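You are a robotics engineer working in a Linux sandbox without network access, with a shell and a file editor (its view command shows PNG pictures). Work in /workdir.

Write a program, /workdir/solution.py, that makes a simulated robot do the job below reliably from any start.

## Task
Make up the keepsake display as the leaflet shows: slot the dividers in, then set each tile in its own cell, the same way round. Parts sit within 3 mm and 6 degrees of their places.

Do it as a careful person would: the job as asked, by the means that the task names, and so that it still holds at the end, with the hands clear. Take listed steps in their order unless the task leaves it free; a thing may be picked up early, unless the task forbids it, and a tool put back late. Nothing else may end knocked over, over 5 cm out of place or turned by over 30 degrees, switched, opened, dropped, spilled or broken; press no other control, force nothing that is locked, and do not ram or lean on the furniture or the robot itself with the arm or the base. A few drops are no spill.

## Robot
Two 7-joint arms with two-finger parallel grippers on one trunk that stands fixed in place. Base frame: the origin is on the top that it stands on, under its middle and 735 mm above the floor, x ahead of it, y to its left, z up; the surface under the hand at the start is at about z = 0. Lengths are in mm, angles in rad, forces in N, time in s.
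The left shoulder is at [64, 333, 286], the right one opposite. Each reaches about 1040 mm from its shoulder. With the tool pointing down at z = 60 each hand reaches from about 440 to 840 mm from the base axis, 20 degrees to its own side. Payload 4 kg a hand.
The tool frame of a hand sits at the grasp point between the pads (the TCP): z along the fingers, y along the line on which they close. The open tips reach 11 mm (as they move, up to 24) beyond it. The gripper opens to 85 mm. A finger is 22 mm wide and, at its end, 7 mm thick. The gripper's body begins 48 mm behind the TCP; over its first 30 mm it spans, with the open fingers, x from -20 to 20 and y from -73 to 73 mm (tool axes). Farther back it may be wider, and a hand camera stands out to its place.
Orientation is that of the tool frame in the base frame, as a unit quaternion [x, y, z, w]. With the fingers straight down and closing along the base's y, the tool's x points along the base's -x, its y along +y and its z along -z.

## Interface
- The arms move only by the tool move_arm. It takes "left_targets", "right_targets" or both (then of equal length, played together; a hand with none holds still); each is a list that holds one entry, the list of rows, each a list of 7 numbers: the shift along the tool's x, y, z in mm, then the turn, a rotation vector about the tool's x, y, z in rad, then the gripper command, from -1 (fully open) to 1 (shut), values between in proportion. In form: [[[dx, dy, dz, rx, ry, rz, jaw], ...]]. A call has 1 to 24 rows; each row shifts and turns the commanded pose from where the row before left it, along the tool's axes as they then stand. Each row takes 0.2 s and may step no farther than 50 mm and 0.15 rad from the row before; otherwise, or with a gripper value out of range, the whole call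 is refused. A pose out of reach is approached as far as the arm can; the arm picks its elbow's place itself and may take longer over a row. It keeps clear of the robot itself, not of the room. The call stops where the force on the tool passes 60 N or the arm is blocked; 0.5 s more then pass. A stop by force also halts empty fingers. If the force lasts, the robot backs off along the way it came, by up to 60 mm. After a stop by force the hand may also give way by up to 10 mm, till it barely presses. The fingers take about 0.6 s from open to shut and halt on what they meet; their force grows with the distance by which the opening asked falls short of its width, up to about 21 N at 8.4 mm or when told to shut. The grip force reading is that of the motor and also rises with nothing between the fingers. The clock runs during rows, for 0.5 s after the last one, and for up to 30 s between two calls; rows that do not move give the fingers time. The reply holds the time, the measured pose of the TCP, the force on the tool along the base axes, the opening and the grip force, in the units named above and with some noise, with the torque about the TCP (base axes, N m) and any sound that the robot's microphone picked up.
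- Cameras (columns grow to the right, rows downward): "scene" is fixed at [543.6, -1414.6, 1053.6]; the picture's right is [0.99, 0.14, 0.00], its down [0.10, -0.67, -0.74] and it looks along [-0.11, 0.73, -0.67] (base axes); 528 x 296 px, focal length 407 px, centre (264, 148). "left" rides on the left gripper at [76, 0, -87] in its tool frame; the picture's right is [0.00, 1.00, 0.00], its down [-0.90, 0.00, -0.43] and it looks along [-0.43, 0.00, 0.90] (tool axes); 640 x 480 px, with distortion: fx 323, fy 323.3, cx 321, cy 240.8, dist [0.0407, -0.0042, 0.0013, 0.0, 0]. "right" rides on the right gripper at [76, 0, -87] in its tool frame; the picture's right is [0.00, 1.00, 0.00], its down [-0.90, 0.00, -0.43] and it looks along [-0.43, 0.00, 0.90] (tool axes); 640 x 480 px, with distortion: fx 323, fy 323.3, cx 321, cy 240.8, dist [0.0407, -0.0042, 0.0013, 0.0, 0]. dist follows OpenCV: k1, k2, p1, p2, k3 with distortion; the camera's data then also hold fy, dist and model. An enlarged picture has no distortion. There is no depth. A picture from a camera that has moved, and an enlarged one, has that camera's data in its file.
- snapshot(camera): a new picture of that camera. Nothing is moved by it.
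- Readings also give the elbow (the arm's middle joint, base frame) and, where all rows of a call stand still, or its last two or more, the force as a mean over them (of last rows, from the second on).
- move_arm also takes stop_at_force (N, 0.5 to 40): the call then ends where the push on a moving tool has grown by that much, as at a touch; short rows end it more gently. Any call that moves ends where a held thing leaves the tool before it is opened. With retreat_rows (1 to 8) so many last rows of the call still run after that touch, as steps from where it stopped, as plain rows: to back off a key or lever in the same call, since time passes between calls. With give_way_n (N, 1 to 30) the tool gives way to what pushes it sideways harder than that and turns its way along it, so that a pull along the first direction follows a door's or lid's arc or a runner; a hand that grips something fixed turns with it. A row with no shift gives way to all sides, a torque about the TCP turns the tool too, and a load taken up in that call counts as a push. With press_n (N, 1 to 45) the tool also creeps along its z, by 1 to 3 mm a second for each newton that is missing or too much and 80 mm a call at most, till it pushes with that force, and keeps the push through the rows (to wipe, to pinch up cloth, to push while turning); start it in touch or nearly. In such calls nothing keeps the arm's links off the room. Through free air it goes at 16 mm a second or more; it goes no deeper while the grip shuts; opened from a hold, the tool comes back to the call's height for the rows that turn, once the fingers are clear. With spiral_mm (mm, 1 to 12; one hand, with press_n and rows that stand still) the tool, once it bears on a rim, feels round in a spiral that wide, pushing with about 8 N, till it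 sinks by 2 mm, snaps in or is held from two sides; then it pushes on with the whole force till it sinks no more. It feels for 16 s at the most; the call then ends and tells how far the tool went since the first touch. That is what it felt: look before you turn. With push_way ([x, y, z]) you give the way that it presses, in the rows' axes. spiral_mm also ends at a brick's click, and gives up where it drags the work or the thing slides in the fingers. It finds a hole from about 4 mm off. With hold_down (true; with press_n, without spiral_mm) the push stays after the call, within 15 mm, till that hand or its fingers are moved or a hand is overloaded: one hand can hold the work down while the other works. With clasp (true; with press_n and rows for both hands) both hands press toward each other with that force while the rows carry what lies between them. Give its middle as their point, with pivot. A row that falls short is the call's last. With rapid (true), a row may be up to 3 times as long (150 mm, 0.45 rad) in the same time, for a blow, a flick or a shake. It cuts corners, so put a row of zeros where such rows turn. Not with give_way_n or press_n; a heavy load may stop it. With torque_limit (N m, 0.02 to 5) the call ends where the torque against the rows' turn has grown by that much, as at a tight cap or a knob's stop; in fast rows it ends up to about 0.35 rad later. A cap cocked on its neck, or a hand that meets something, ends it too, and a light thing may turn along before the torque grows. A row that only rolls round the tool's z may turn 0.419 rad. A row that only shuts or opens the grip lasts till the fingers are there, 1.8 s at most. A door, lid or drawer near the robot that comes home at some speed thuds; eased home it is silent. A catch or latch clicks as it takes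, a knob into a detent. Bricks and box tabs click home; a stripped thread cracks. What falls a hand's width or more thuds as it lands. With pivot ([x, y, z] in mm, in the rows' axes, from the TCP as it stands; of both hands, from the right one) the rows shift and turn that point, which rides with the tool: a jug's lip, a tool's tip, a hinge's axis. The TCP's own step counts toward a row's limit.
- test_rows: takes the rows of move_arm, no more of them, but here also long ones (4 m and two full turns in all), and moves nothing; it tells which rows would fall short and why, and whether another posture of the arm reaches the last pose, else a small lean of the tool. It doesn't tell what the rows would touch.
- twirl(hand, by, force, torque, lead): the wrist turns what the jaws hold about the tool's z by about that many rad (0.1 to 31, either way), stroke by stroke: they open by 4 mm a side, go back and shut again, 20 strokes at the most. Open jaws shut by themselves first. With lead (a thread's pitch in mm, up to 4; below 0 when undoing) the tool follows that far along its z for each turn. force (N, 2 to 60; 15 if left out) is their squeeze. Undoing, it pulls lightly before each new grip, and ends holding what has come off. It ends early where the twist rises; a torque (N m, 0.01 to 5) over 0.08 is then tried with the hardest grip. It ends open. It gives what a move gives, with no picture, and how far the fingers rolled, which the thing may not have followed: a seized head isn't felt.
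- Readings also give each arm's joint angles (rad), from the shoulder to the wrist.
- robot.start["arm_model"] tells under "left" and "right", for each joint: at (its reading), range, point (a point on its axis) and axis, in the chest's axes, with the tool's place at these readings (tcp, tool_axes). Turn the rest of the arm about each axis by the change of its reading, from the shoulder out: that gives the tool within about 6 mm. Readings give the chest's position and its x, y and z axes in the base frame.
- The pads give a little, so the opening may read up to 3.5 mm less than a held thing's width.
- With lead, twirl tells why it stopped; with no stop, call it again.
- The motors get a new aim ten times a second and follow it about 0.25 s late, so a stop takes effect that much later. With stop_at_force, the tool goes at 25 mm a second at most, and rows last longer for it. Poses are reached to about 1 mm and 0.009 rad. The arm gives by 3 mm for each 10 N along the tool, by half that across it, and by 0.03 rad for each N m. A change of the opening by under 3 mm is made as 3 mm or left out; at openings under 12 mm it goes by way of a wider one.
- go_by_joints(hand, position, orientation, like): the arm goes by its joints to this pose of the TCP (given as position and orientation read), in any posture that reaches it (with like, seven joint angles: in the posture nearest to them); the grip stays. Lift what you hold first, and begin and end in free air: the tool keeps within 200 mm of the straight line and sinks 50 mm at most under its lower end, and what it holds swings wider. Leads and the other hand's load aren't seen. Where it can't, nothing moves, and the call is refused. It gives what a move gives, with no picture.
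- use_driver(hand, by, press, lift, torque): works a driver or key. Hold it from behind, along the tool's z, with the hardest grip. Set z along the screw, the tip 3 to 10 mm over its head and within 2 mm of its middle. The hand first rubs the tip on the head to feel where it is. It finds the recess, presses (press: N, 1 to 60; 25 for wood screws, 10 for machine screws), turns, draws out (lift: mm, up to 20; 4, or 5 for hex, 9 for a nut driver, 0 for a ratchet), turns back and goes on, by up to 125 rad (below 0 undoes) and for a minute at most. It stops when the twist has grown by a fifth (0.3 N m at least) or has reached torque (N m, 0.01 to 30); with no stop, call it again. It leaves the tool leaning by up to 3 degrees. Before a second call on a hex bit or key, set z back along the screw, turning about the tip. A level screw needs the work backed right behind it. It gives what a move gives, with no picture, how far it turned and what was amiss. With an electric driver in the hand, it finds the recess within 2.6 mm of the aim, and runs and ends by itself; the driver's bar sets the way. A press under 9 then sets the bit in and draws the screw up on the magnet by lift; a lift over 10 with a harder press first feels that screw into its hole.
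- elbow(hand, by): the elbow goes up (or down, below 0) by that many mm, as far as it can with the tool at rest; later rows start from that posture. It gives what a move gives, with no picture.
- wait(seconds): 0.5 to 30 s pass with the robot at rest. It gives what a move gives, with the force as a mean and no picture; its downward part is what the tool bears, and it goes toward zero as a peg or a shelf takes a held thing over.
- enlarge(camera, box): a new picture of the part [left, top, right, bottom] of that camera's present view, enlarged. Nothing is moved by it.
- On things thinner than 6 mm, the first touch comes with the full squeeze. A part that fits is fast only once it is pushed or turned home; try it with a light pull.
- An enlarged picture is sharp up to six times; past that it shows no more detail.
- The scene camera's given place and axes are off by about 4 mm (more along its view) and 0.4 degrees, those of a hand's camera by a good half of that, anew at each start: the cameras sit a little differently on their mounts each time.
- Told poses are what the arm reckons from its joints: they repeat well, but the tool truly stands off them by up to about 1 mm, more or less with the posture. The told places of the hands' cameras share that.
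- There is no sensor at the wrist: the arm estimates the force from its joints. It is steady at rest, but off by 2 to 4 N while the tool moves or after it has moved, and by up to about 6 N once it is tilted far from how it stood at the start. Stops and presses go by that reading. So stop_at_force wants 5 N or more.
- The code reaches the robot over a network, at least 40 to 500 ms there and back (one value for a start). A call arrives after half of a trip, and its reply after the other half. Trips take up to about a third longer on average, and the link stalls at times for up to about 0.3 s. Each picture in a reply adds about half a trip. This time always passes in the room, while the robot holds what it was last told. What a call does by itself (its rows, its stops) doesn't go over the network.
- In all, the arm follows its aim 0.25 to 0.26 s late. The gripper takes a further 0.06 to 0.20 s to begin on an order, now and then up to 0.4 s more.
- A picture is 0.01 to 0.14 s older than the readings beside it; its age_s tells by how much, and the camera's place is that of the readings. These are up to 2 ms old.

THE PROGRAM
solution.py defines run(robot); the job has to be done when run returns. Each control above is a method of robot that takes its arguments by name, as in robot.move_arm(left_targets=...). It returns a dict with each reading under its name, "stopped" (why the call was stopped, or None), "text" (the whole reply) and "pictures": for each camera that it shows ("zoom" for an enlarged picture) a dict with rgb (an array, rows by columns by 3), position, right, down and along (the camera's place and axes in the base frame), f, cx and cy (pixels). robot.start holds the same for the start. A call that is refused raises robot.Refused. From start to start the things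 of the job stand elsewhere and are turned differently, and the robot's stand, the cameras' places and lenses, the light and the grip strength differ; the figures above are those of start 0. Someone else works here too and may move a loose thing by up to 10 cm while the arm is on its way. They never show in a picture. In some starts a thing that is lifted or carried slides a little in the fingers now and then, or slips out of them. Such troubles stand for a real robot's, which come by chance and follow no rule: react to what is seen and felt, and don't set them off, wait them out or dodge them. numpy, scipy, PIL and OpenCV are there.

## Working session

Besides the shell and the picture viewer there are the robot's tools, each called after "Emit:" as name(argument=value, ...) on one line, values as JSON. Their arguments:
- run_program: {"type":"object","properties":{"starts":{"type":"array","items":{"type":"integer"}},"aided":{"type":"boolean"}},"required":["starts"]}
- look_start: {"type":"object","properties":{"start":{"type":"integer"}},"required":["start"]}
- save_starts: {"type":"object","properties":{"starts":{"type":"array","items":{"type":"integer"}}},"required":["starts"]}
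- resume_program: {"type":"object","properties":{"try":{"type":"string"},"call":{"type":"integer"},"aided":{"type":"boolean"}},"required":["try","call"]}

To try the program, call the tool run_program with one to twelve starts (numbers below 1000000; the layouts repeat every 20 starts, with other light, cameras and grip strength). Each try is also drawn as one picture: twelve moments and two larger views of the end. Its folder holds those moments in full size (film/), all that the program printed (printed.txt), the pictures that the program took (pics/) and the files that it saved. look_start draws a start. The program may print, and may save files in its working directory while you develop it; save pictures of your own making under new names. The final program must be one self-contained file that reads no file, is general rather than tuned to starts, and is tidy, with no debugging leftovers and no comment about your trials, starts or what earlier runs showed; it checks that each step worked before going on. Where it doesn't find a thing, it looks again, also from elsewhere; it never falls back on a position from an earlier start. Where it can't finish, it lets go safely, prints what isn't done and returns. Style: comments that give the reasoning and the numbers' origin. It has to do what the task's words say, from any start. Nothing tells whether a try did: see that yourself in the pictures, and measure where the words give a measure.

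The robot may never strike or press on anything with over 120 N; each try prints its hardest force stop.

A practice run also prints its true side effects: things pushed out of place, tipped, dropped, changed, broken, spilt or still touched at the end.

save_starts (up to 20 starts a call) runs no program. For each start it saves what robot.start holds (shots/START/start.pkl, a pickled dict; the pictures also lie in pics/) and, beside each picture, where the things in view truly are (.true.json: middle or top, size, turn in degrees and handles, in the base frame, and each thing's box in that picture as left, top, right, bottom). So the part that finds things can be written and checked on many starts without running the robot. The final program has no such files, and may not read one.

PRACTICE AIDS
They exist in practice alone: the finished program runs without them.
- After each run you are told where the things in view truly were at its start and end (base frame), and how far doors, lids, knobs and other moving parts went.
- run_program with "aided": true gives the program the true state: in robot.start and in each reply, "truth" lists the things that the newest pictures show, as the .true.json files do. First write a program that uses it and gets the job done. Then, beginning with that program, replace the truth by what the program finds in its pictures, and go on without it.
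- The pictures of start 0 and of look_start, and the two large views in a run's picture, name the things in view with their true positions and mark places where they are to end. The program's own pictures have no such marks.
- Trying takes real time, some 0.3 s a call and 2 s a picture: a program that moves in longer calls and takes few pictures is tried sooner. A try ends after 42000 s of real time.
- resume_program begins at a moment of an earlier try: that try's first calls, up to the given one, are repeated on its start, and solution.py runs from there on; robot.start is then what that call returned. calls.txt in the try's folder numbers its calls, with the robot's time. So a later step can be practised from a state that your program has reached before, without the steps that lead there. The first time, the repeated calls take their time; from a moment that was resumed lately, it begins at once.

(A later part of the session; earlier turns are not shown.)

Emit:
run_program(starts=[410,411,412,413,414,415,416,417,418,419])

```text
start 410: the program ran to its end; ended at 597 s after 419 calls; force stops 0; side effects: none; picture: runs/036_start410/film.png
truly, at the start (base frame, mm): long divider middle [110.0, -187.0, 21.0], turned -45.0 degrees; long divider middle [159.0, -138.0, 21.0], turned -45.0 degrees; short divider middle [209.0, -88.0, 21.0], turned -45.0 degrees; short divider middle [258.0, -39.0, 21.0], turned -45.0 degrees; cotton reel tile middle [409.0, -495.0, 28.0], turned -25.0 degrees; wooden house tile middle [789.0, -454.0, 23.0], turned -17.0 degrees; thimble tile middle [648.0, -564.0, 27.0], turned -45.0 degrees; wooden star tile middle [555.0, -353.0, 26.0], turned 128.0 degrees; holiday photo tile middle [574.0, -580.0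, 26.0], turned -43.0 degrees; wooden heart tile middle [535.0, -707.0, 22.0], turned -31.0 degrees; paper rose tile middle [723.0, -537.0, 26.0], turned -38.0 degrees; toy block tile middle [580.0, -495.0, 26.0], turned -45.0 degrees; party cork tile middle [509.0, -424.0, 29.0], turned -45.0 degrees; keepsake display leaflet middle [591.0, -118.0, 133.0], turned -44.0 degrees; keepsake frame middle [385.0, -301.0, 24.0], turned -45.0 degrees; project board middle [385.0, -301.0, 10.0], turned -45.0 degrees
truly, at the end (base frame, mm): long divider middle [407.0, -280.0, 26.0], turned -45.0 degrees; long divider middle [364.0, -322.0, 26.0], turned -45.0 degrees; short divider middle [413.0, -329.0, 26.0], turned -135.0 degrees; short divider middle [358.0, -274.0, 26.0], turned 45.0 degrees; cotton reel tile middle [377.0, -214.0, 33.0], turned -45.0 degrees; wooden house tile middle [424.0, -262.0, 31.0], turned -45.0 degrees; thimble tile middle [471.0, -309.0, 32.0], turned 135.0 degrees; wooden star tile middle [338.0, -253.0, 31.0], turned -45.0 degrees; holiday photo tile middle [386.0, -301.0, 31.0], turned -45.0 degrees; wooden heart tile middle [433.0, -348.0, 31.0], turned -44.0 degrees; paper rose tile middle [300.0, -293.0, 31.0], turned -44.0 degrees; toy block tile middle [346.0, -340.0, 31.0], turned -45.0 degrees; party cork tile middle [394.0, -387.0, 34.0], turned 135.0 degrees
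The display is made up.

start 411: the program ran to its end; ended at 761 s after 448 calls; force stops 0; side effects: none; picture: runs/036_start411/film.png
truly, at the start (base frame, mm): long divider middle [110.0, -187.0, 21.0], turned -45.0 degrees; long divider middle [159.0, -138.0, 21.0], turned -45.0 degrees; short divider middle [209.0, -88.0, 21.0], turned -45.0 degrees; short divider middle [258.0, -39.0, 21.0], turned -45.0 degrees; cotton reel tile middle [468.0, -648.0, 24.0], turned -66.0 degrees; wooden house tile middle [686.0, -416.0, 26.0], turned -50.0 degrees; thimble tile middle [760.0, -458.0, 27.0], turned 126.0 degrees; wooden star tile middle [573.0, -361.0, 26.0], turned -45.0 degrees; holiday photo tile middle [451.0, -475.0, 26.0], turned 29.0 degrees; wooden heart tile middle [231.0, -504.0, 17.0], turned -93.0 degrees; paper rose tile middle [733.0, -535.0, 26.0], turned 130.0 degrees; toy block tile middle [689.0, -612.0, 23.0], turned -109.0 degrees; party cork tile middle [509.0, -424.0, 29.0], turned -45.0 degrees; keepsake display leaflet middle [575.0, -111.0, 133.0], turned -45.0 degrees; keepsake frame middle [385.0, -301.0, 24.0], turned -45.0 degrees; project board middle [385.0, -301.0, 10.0], turned -45.0 degrees
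truly, at the end (base frame, mm): long divider middle [407.0, -279.0, 26.0], turned -45.0 degrees; long divider middle [364.0, -322.0, 26.0], turned -45.0 degrees; short divider middle [358.0, -273.0, 26.0], turned 45.0 degrees; short divider middle [413.0, -328.0, 26.0], turned 45.0 degrees; cotton reel tile middle [377.0, -214.0, 33.0], turned 135.0 degrees; wooden house tile middle [424.0, -262.0, 31.0], turned -45.0 degrees; thimble tile middle [472.0, -309.0, 32.0], turned 135.0 degrees; wooden star tile middle [338.0, -253.0, 31.0], turned -46.0 degrees; holiday photo tile middle [386.0, -300.0, 31.0], turned -45.0 degrees; wooden heart tile middle [433.0, -348.0, 31.0], turned -45.0 degrees; paper rose tile middle [299.0, -292.0, 31.0], turned -45.0 degrees; toy block tile middle [346.0, -339.0, 31.0], turned 135.0 degrees; party cork tile middle [393.0, -386.0, 34.0], turned -45.0 degrees
Trying again: the cotton reel is not where it was seen.
The display is made up.

start 412: the program ran to its end; ended at 611 s after 431 calls; force stops 0; side effects: none; picture: runs/036_start412/film.png
truly, at the start (base frame, mm): long divider middle [110.0, -187.0, 21.0], turned -45.0 degrees; long divider middle [159.0, -138.0, 21.0], turned -45.0 degrees; short divider middle [209.0, -88.0, 21.0], turned -45.0 degrees; short divider middle [258.0, -39.0, 21.0], turned -45.0 degrees; cotton reel tile middle [353.0, -701.0, 19.0], turned -177.0 degrees; wooden house tile middle [746.0, -438.0, 26.0], turned 151.0 degrees; thimble tile middle [666.0, -542.0, 27.0], turned -138.0 degrees; wooden star tile middle [573.0, -361.0, 26.0], turned -45.0 degrees; holiday photo tile middle [316.0, -464.0, 25.0], turned -36.0 degrees; wooden heart tile middle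 [511.0, -588.0, 26.0], turned -175.0 degrees; paper rose tile middle [651.0, -407.0, 26.0], turned 97.0 degrees; toy block tile middle [598.0, -486.0, 26.0], turned 65.0 degrees; party cork tile middle [532.0, -420.0, 29.0], turned -28.0 degrees; keepsake display leaflet middle [575.0, -111.0, 133.0], turned -45.0 degrees; keepsake frame middle [385.0, -301.0, 24.0], turned -45.0 degrees; project board middle [385.0, -301.0, 10.0], turned -45.0 degrees
truly, at the end (base frame, mm): long divider middle [364.0, -322.0, 26.0], turned -45.0 degrees; long divider middle [406.0, -280.0, 26.0], turned -45.0 degrees; short divider middle [357.0, -274.0, 26.0], turned 45.0 degrees; short divider middle [413.0, -328.0, 26.0], turned 45.0 degrees; cotton reel tile middle [376.0, -215.0, 33.0], turned 136.0 degrees; wooden house tile middle [425.0, -262.0, 31.0], turned -45.0 degrees; thimble tile middle [472.0, -309.0, 32.0], turned -45.0 degrees; wooden star tile middle [338.0, -254.0, 31.0], turned -45.0 degrees; holiday photo tile middle [385.0, -301.0, 31.0], turned -45.0 degrees; wooden heart tile middle [432.0, -348.0, 31.0], turned -45.0 degrees; paper rose tile middle [299.0, -293.0, 31.0], turned -45.0 degrees; toy block tile middle [347.0, -340.0, 31.0], turned 135.0 degrees; party cork tile middle [394.0, -387.0, 34.0], turned -44.0 degrees
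The display is made up.

start 413: the program ran to its end; ended at 659 s after 436 calls; force stops 0; side effects: none; picture: runs/036_start413/film.png
truly, at the start (base frame, mm): long divider middle [110.0, -187.0, 21.0], turned -45.0 degrees; long divider middle [159.0, -138.0, 21.0], turned -45.0 degrees; short divider middle [209.0, -88.0, 21.0], turned -45.0 degrees; short divider middle [258.0, -39.0, 21.0], turned -45.0 degrees; cotton reel tile middle [357.0, -569.0, 19.0], turned 163.0 degrees; wooden house tile middle [586.0, -491.0, 26.0], turned 21.0 degrees; thimble tile middle [634.0, -601.0, 27.0], turned 158.0 degrees; wooden star tile middle [460.0, -467.0, 26.0], turned 136.0 degrees; holiday photo tile middle [484.0, -566.0, 26.0], turned -45.0 degrees; wooden heart tile middle [561.0, -663.0, 26.0], turned -31.0 degrees; paper rose tile middle [684.0, -508.0, 26.0], turned 92.0 degrees; toy block tile middle [701.0, -371.0, 24.0], turned 93.0 degrees; party cork tile middle [542.0, -356.0, 29.0], turned 55.0 degrees; keepsake display leaflet middle [575.0, -111.0, 133.0], turned -45.0 degrees; keepsake frame middle [385.0, -301.0, 24.0], turned -45.0 degrees; project board middle [385.0, -301.0, 10.0], turned -45.0 degrees
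truly, at the end (base frame, mm): long divider middle [407.0, -279.0, 26.0], turned -45.0 degrees; long divider middle [364.0, -322.0, 26.0], turned -45.0 degrees; short divider middle [413.0, -328.0, 26.0], turned -135.0 degrees; short divider middle [358.0, -273.0, 26.0], turned 45.0 degrees; cotton reel tile middle [377.0, -214.0, 33.0], turned -45.0 degrees; wooden house tile middle [425.0, -262.0, 31.0], turned -45.0 degrees; thimble tile middle [472.0, -310.0, 32.0], turned 136.0 degrees; wooden star tile middle [338.0, -253.0, 31.0], turned -45.0 degrees; holiday photo tile middle [386.0, -301.0, 31.0], turned -46.0 degrees; wooden heart tile middle [432.0, -348.0, 31.0], turned -45.0 degrees; paper rose tile middle [299.0, -293.0, 31.0], turned -45.0 degrees; toy block tile middle [347.0, -339.0, 31.0], turned 135.0 degrees; party cork tile middle [394.0, -387.0, 34.0], turned -45.0 degrees
The display is made up.

start 414: the program ran to its end; ended at 820 s after 440 calls; force stops 0; side effects: none; picture: runs/036_start414/film.png
truly, at the start (base frame, mm): long divider middle [110.0, -187.0, 21.0], turned -45.0 degrees; long divider middle [159.0, -138.0, 21.0], turned -45.0 degrees; short divider middle [209.0, -88.0, 21.0], turned -45.0 degrees; short divider middle [258.0, -39.0, 21.0], turned -45.0 degrees; cotton reel tile middle [378.0, -622.0, 19.0], turned -131.0 degrees; wooden house tile middle [682.0, -404.0, 26.0], turned 57.0 degrees; thimble tile middle [685.0, -618.0, 24.0], turned -29.0 degrees; wooden star tile middle [527.0, -409.0, 26.0], turned 63.0 degrees; holiday photo tile middle [290.0, -437.0, 26.0], turned -7.0 degrees; wooden heart tile middle [515.0, -680.0, 23.0], turned -112.0 degrees; paper rose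 tile middle [599.0, -583.0, 26.0], turned -149.0 degrees; toy block tile middle [810.0, -481.0, 23.0], turned -168.0 degrees; party cork tile middle [486.0, -500.0, 29.0], turned -85.0 degrees; keepsake display leaflet middle [575.0, -111.0, 133.0], turned -45.0 degrees; keepsake frame middle [385.0, -301.0, 24.0], turned -45.0 degrees; project board middle [385.0, -301.0, 10.0], turned -45.0 degrees
truly, at the end (base frame, mm): long divider middle [406.0, -279.0, 26.0], turned -45.0 degrees; long divider middle [364.0, -322.0, 26.0], turned -45.0 degrees; short divider middle [357.0, -273.0, 26.0], turned 45.0 degrees; short divider middle [412.0, -328.0, 26.0], turned 45.0 degrees; cotton reel tile middle [377.0, -214.0, 33.0], turned -45.0 degrees; wooden house tile middle [423.0, -261.0, 31.0], turned -45.0 degrees; thimble tile middle [471.0, -309.0, 32.0], turned -45.0 degrees; wooden star tile middle [337.0, -253.0, 31.0], turned -45.0 degrees; holiday photo tile middle [384.0, -300.0, 31.0], turned -45.0 degrees; wooden heart tile middle [432.0, -347.0, 31.0], turned -45.0 degrees; paper rose tile middle [299.0, -292.0, 31.0], turned -45.0 degrees; toy block tile middle [346.0, -340.0, 31.0], turned -45.0 degrees; party cork tile middle [393.0, -387.0, 34.0], turned -45.0 degrees
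The display is made up.

start 415: the program ran to its end; ended at 669 s after 440 calls; force stops 0; side effects: none; picture: runs/036_start415/film.png
truly, at the start (base frame, mm): long divider middle [110.0, -187.0, 21.0], turned -45.0 degrees; long divider middle [159.0, -138.0, 21.0], turned -45.0 degrees; short divider middle [209.0, -88.0, 21.0], turned -45.0 degrees; short divider middle [258.0, -39.0, 21.0], turned -45.0 degrees; cotton reel tile middle [431.0, -586.0, 26.0], turned 61.0 degrees; wooden house tile middle [701.0, -392.0, 26.0], turned -78.0 degrees; thimble tile middle [610.0, -590.0, 27.0], turned 137.0 degrees; wooden star tile middle [595.0, -345.0, 26.0], turned -18.0 degrees; holiday photo tile middle [539.0, -540.0, 26.0], turned 89.0 degrees; wooden heart tile middle [225.0, -450.0, 17.0], turned -8.0 degrees; paper rose tile middle [791.0, -515.0, 22.0], turned -22.0 degrees; toy block tile middle [613.0, -462.0, 26.0], turned 83.0 degrees; party cork tile middle [507.0, -402.0, 29.0], turned 105.0 degrees; keepsake frame middle [385.0, -301.0, 24.0], turned -45.0 degrees; project board middle [385.0, -301.0, 10.0], turned -45.0 degrees; keepsake display leaflet middle [575.0, -111.0, 133.0], turned -45.0 degrees
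truly, at the end (base frame, mm): long divider middle [406.0, -280.0, 26.0], turned -45.0 degrees; long divider middle [364.0, -322.0, 26.0], turned -45.0 degrees; short divider middle [358.0, -273.0, 26.0], turned 45.0 degrees; short divider middle [413.0, -329.0, 26.0], turned -135.0 degrees; cotton reel tile middle [376.0, -215.0, 33.0], turned -45.0 degrees; wooden house tile middle [424.0, -262.0, 31.0], turned -45.0 degrees; thimble tile middle [471.0, -310.0, 32.0], turned 135.0 degrees; wooden star tile middle [338.0, -253.0, 31.0], turned -45.0 degrees; holiday photo tile middle [386.0, -301.0, 31.0], turned -45.0 degrees; wooden heart tile middle [433.0, -348.0, 31.0], turned -45.0 degrees; paper rose tile middle [299.0, -292.0, 31.0], turned -44.0 degrees; toy block tile middle [347.0, -339.0, 31.0], turned 135.0 degrees; party cork tile middle [394.0, -387.0, 34.0], turned 135.0 degrees
Trying again: the rose is not between the fingers.
The display is made up.

start 416: the program ran to its end; ended at 840 s after 438 calls; force stops 0; side effects: none; picture: runs/036_start416/film.png
truly, at the start (base frame, mm): long divider middle [110.0, -187.0, 21.0], turned -45.0 degrees; long divider middle [159.0, -138.0, 21.0], turned -45.0 degrees; short divider middle [209.0, -88.0, 21.0], turned -45.0 degrees; short divider middle [258.0, -39.0, 21.0], turned -45.0 degrees; cotton reel tile middle [465.0, -561.0, 28.0], turned -23.0 degrees; wooden house tile middle [687.0, -406.0, 26.0], turned 57.0 degrees; thimble tile middle [694.0, -619.0, 23.0], turned 143.0 degrees; wooden star tile middle [609.0, -374.0, 26.0], turned 70.0 degrees; holiday photo tile middle [298.0, -464.0, 23.0], turned -142.0 degrees; wooden heart tile middle [535.0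, -701.0, 23.0], turned 118.0 degrees; paper rose tile middle [754.0, -537.0, 24.0], turned 59.0 degrees; toy block tile middle [569.0, -483.0, 26.0], turned 67.0 degrees; party cork tile middle [509.0, -407.0, 29.0], turned -134.0 degrees; keepsake display leaflet middle [578.0, -110.0, 133.0], turned -45.0 degrees; keepsake frame middle [385.0, -301.0, 24.0], turned -45.0 degrees; project board middle [385.0, -301.0, 10.0], turned -45.0 degrees
truly, at the end (base frame, mm): long divider middle [365.0, -322.0, 26.0], turned -45.0 degrees; long divider middle [407.0, -280.0, 26.0], turned -45.0 degrees; short divider middle [358.0, -274.0, 26.0], turned 45.0 degrees; short divider middle [414.0, -329.0, 26.0], turned -135.0 degrees; cotton reel tile middle [378.0, -215.0, 33.0], turned -45.0 degrees; wooden house tile middle [424.0, -263.0, 31.0], turned -45.0 degrees; thimble tile middle [473.0, -309.0, 32.0], turned 135.0 degrees; wooden star tile middle [338.0, -254.0, 31.0], turned -45.0 degrees; holiday photo tile middle [386.0, -301.0, 31.0], turned -45.0 degrees; wooden heart tile middle [434.0, -348.0, 31.0], turned -45.0 degrees; paper rose tile middle [299.0, -293.0, 31.0], turned -45.0 degrees; toy block tile middle [348.0, -340.0, 31.0], turned 135.0 degrees; party cork tile middle [394.0, -387.0, 34.0], turned -45.0 degrees
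The display is made up.

start 417: the program ran to its end; ended at 840 s after 478 calls; force stops 0; side effects: none; picture: runs/036_start417/film.png
truly, at the start (base frame, mm): long divider middle [110.0, -187.0, 21.0], turned -45.0 degrees; long divider middle [159.0, -138.0, 21.0], turned -45.0 degrees; short divider middle [209.0, -88.0, 21.0], turned -45.0 degrees; short divider middle [258.0, -39.0, 21.0], turned -45.0 degrees; cotton reel tile middle [247.0, -471.0, 19.0], turned -27.0 degrees; wooden house tile middle [725.0, -506.0, 26.0], turned -129.0 degrees; thimble tile middle [622.0, -458.0, 27.0], turned 22.0 degrees; wooden star tile middle [605.0, -365.0, 26.0], turned -137.0 degrees; holiday photo tile middle [604.0, -641.0, 26.0], turned 63.0 degrees; wooden heart tile middle [478.0, -655.0, 22.0], turned 32.0 degrees; paper rose tile middle [700.0, -376.0, 23.0], turned 119.0 degrees; toy block tile middle [788.0, -452.0, 22.0], turned -39.0 degrees; party cork tile middle [520.0, -383.0, 29.0], turned 79.0 degrees; keepsake display leaflet middle [575.0, -111.0, 133.0], turned -45.0 degrees; keepsake frame middle [385.0, -301.0, 24.0], turned -45.0 degrees; project board middle [385.0, -301.0, 10.0], turned -45.0 degrees
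truly, at the end (base frame, mm): long divider middle [365.0, -322.0, 26.0], turned -45.0 degrees; long divider middle [407.0, -279.0, 26.0], turned -45.0 degrees; short divider middle [358.0, -273.0, 26.0], turned 45.0 degrees; short divider middle [414.0, -328.0, 26.0], turned 45.0 degrees; cotton reel tile middle [378.0, -214.0, 33.0], turned -45.0 degrees; wooden house tile middle [425.0, -261.0, 31.0], turned -45.0 degrees; thimble tile middle [473.0, -309.0, 32.0], turned 135.0 degrees; wooden star tile middle [339.0, -253.0, 31.0], turned -45.0 degrees; holiday photo tile middle [386.0, -301.0, 31.0], turned -45.0 degrees; wooden heart tile middle [433.0, -348.0, 31.0], turned -45.0 degrees; paper rose tile middle [300.0, -293.0, 31.0], turned -44.0 degrees; toy block tile middle [347.0, -340.0, 31.0], turned 135.0 degrees; party cork tile middle [395.0, -387.0, 34.0], turned 135.0 degrees
Trying again: the cotton reel has moved.
Trying again: the right hand did not arrive (stopped in row 15 (right hand): the held thing left the tool; the commanded pose is now the measured one).
The display is made up.

start 418: the program ran to its end; ended at 658 s after 437 calls; force stops 0; side effects: none; picture: runs/036_start418/film.png
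truly, at the start (base frame, mm): long divider middle [110.0, -187.0, 21.0], turned -45.0 degrees; long divider middle [159.0, -138.0, 21.0], turned -45.0 degrees; short divider middle [258.0, -39.0, 21.0], turned -45.0 degrees; cotton reel tile middle [466.0, -618.0, 27.0], turned -164.0 degrees; wooden house tile middle [610.0, -414.0, 26.0], turned 40.0 degrees; thimble tile middle [666.0, -460.0, 27.0], turned -88.0 degrees; wooden star tile middle [573.0, -361.0, 26.0], turned -45.0 degrees; holiday photo tile middle [315.0, -490.0, 23.0], turned 69.0 degrees; wooden heart tile middle [614.0, -658.0, 26.0], turned -94.0 degrees; paper rose tile middle [792.0, -457.0, 22.0], turned -14.0 degrees; toy block tile middle [538.0, -524.0, 26.0], turned -135.0 degrees; party cork tile middle [474.0, -419.0, 29.0], turned -155.0 degrees; keepsake display leaflet middle [575.0, -111.0, 133.0], turned -45.0 degrees; keepsake frame middle [385.0, -301.0, 24.0], turned -45.0 degrees; project board middle [385.0, -301.0, 10.0], turned -45.0 degrees
truly, at the end (base frame, mm): long divider middle [364.0, -322.0, 26.0], turned -45.0 degrees; long divider middle [406.0, -280.0, 26.0], turned -45.0 degrees; short divider middle [357.0, -273.0, 26.0], turned 45.0 degrees; short divider middle [413.0, -329.0, 26.0], turned -135.0 degrees; cotton reel tile middle [376.0, -215.0, 33.0], turned 135.0 degrees; wooden house tile middle [424.0, -262.0, 31.0], turned -45.0 degrees; thimble tile middle [472.0, -309.0, 32.0], turned -45.0 degrees; wooden star tile middle [337.0, -254.0, 31.0], turned -45.0 degrees; holiday photo tile middle [385.0, -301.0, 31.0], turned -45.0 degrees; wooden heart tile middle [433.0, -348.0, 31.0], turned -45.0 degrees; paper rose tile middle [300.0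, -292.0, 31.0], turned -45.0 degrees; toy block tile middle [346.0, -340.0, 31.0], turned -45.0 degrees; party cork tile middle [393.0, -387.0, 34.0], turned 135.0 degrees
The display is made up.

start 419: the program ran to its end; ended at 646 s after 438 calls; force stops 0; side effects: none; picture: runs/036_start419/film.png
truly, at the start (base frame, mm): long divider middle [110.0, -187.0, 21.0], turned -45.0 degrees; long divider middle [159.0, -138.0, 21.0], turned -45.0 degrees; short divider middle [209.0, -88.0, 21.0], turned -45.0 degrees; short divider middle [258.0, -39.0, 21.0], turned -45.0 degrees; cotton reel tile middle [334.0, -608.0, 19.0], turned 94.0 degrees; wooden house tile middle [655.0, -596.0, 26.0], turned -127.0 degrees; thimble tile middle [585.0, -482.0, 27.0], turned 14.0 degrees; wooden star tile middle [593.0, -347.0, 26.0], turned 82.0 degrees; holiday photo tile middle [272.0, -531.0, 17.0], turned 179.0 degrees; wooden heart tile middle [552.0, -700.0, 25.0], turned 105.0 degrees; paper rose tile middle [743.0, -412.0, 22.0], turned -134.0 degrees; toy block tile middle [730.0, -523.0, 26.0], turned -107.0 degrees; party cork tile middle [493.0, -425.0, 29.0], turned -127.0 degrees; keepsake display leaflet middle [592.0, -118.0, 133.0], turned -44.0 degrees; keepsake frame middle [385.0, -301.0, 24.0], turned -45.0 degrees; project board middle [385.0, -301.0, 10.0], turned -45.0 degrees
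truly, at the end (base frame, mm): long divider middle [407.0, -279.0, 26.0], turned -45.0 degrees; long divider middle [365.0, -322.0, 26.0], turned -45.0 degrees; short divider middle [414.0, -328.0, 26.0], turned -135.0 degrees; short divider middle [358.0, -273.0, 26.0], turned 45.0 degrees; cotton reel tile middle [377.0, -214.0, 33.0], turned -45.0 degrees; wooden house tile middle [425.0, -262.0, 31.0], turned -45.0 degrees; thimble tile middle [473.0, -309.0, 32.0], turned 135.0 degrees; wooden star tile middle [338.0, -253.0, 31.0], turned -45.0 degrees; holiday photo tile middle [385.0, -301.0, 31.0], turned -45.0 degrees; wooden heart tile middle [434.0, -348.0, 31.0], turned -45.0 degrees; paper rose tile middle [300.0, -292.0, 31.0], turned -45.0 degrees; toy block tile middle [347.0, -339.0, 31.0], turned 135.0 degrees; party cork tile middle [394.0, -386.0, 34.0], turned -45.0 degrees
The display is made up.
```

```bash
cd /workdir && md5sum solution.py final_ctx8b.py && wc solution.py && ls runs | tail -15 && sed -n 1,80p solution.py
```

```text
f8749224093edc0cc48956aa3d3a741d  solution.py
f8749224093edc0cc48956aa3d3a741d  final_ctx8b.py
  2093  14417 112290 solution.py
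035_start283
035_start291
035_start292
035_start314
035_start319
036_start410
036_start411
036_start412
036_start413
036_start414
036_start415
036_start416
036_start417
036_start418
036_start419
"""Make up the keepsake display: slot four dividers into the frame, then set nine tiles into their cells.

The leaflet's order and plan, and the parts' sizes, are written down in make_kit(). Where things stand is
found from pictures alone:

1. Colours in wide views give the rough places of the board, the frame, the leaflet and the parts.
2. Each hand looks at the frame from three sides, which gives the frame's pose and its camera's true seat.
3. A part is measured by fitting its edges to close views, and then taken.
4. It has 1 mm of play in its place, less than the errors of arm and camera add up to. So the held part and
   the frame are measured in the same pictures, from both hands, and those errors cancel.
5. It is eased in under a force stop, let go and looked at. What has moved or fallen is sought and taken anew.

Lengths are in mm, angles in rad, forces in N. A fit's "support" is the share of a thing's visible edges that
the pictures bear out. Shade and glare leave a right fit 0.6 to 0.9, and chance gives a wrong one about 0.3:
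the limits on it lie between these, the lower the more of the thing the fingers or the walls hide.
"""
import contextlib
import copy
import itertools
import operator

import cv2
import numpy as np
from scipy.ndimage import gaussian_filter
from scipy.spatial.transform import Rotation
from scipy.stats import qmc

X_AXIS, Y_AXIS, UP = np.eye(3)
first_item = operator.itemgetter(0)     # options are tuples that begin with their cost or merit
support_of = operator.itemgetter(1)     # a fit is a pose and its support


# ---------------------------------------------------------------- poses (4 x 4 matrices, mm and rad)

def pose(place=(0, 0, 0), turn=(0, 0, 0)):
    """A pose from a place and a rotation vector or matrix."""
    T = np.eye(4)
    turn = np.asarray(turn, float)
    T[:3, :3] = turn if turn.ndim == 2 else cv2.Rodrigues(turn)[0]
    T[:3, 3] = place
    return T


def inv(T):
    return pose(-T[:3, :3].T @ T[:3, 3], T[:3, :3].T)


def apply(T, points):
    return np.asarray(points, float) @ T[:3, :3].T + T[:3, 3]


def rotvec(T):
    return Rotation.from_matrix(T[:3, :3]).as_rotvec()


def yaw_of(T):
    return np.arctan2(T[1, 0] - T[0, 1], T[0, 0] + T[1, 1])


def tilt_of(T):
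    """The angle between a pose's z axis and the vertical, up or down."""
    return np.arccos(np.clip(abs(T[2, 2]), 0, 1))


def flat(x, y, z, yaw):
    """A level pose."""
    return pose((x, y, z), (0, 0, yaw))


def shifted(T, shift):
    return pose(shift) @ T


def backed(tool, distance):
    """A tool pose drawn back along its fingers."""
    return tool @ pose((0, 0, -distance))


def at_height(T, z):
    return shifted(T, (0, 0, z - T[2, 3]))
```

```bash
cd /workdir && for d in runs/036_start41*; do echo "== $d"; cat $d/printed.txt | head -30; done; ls runs/036_start417
```

```text
== runs/036_start410
The display is made up.
== runs/036_start411
Trying again: the cotton reel is not where it was seen.
The display is made up.
== runs/036_start412
The display is made up.
== runs/036_start413
The display is made up.
== runs/036_start414
The display is made up.
== runs/036_start415
Trying again: the rose is not between the fingers.
The display is made up.
== runs/036_start416
The display is made up.
== runs/036_start417
Trying again: the cotton reel has moved.
Trying again: the right hand did not arrive (stopped in row 15 (right hand): the held thing left the tool; the commanded pose is now the measured one).
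The display is made up.
== runs/036_start418
The display is made up.
== runs/036_start419
The display is made up.
calls.txt
film
film.png
pics
printed.txt
solution.py
```

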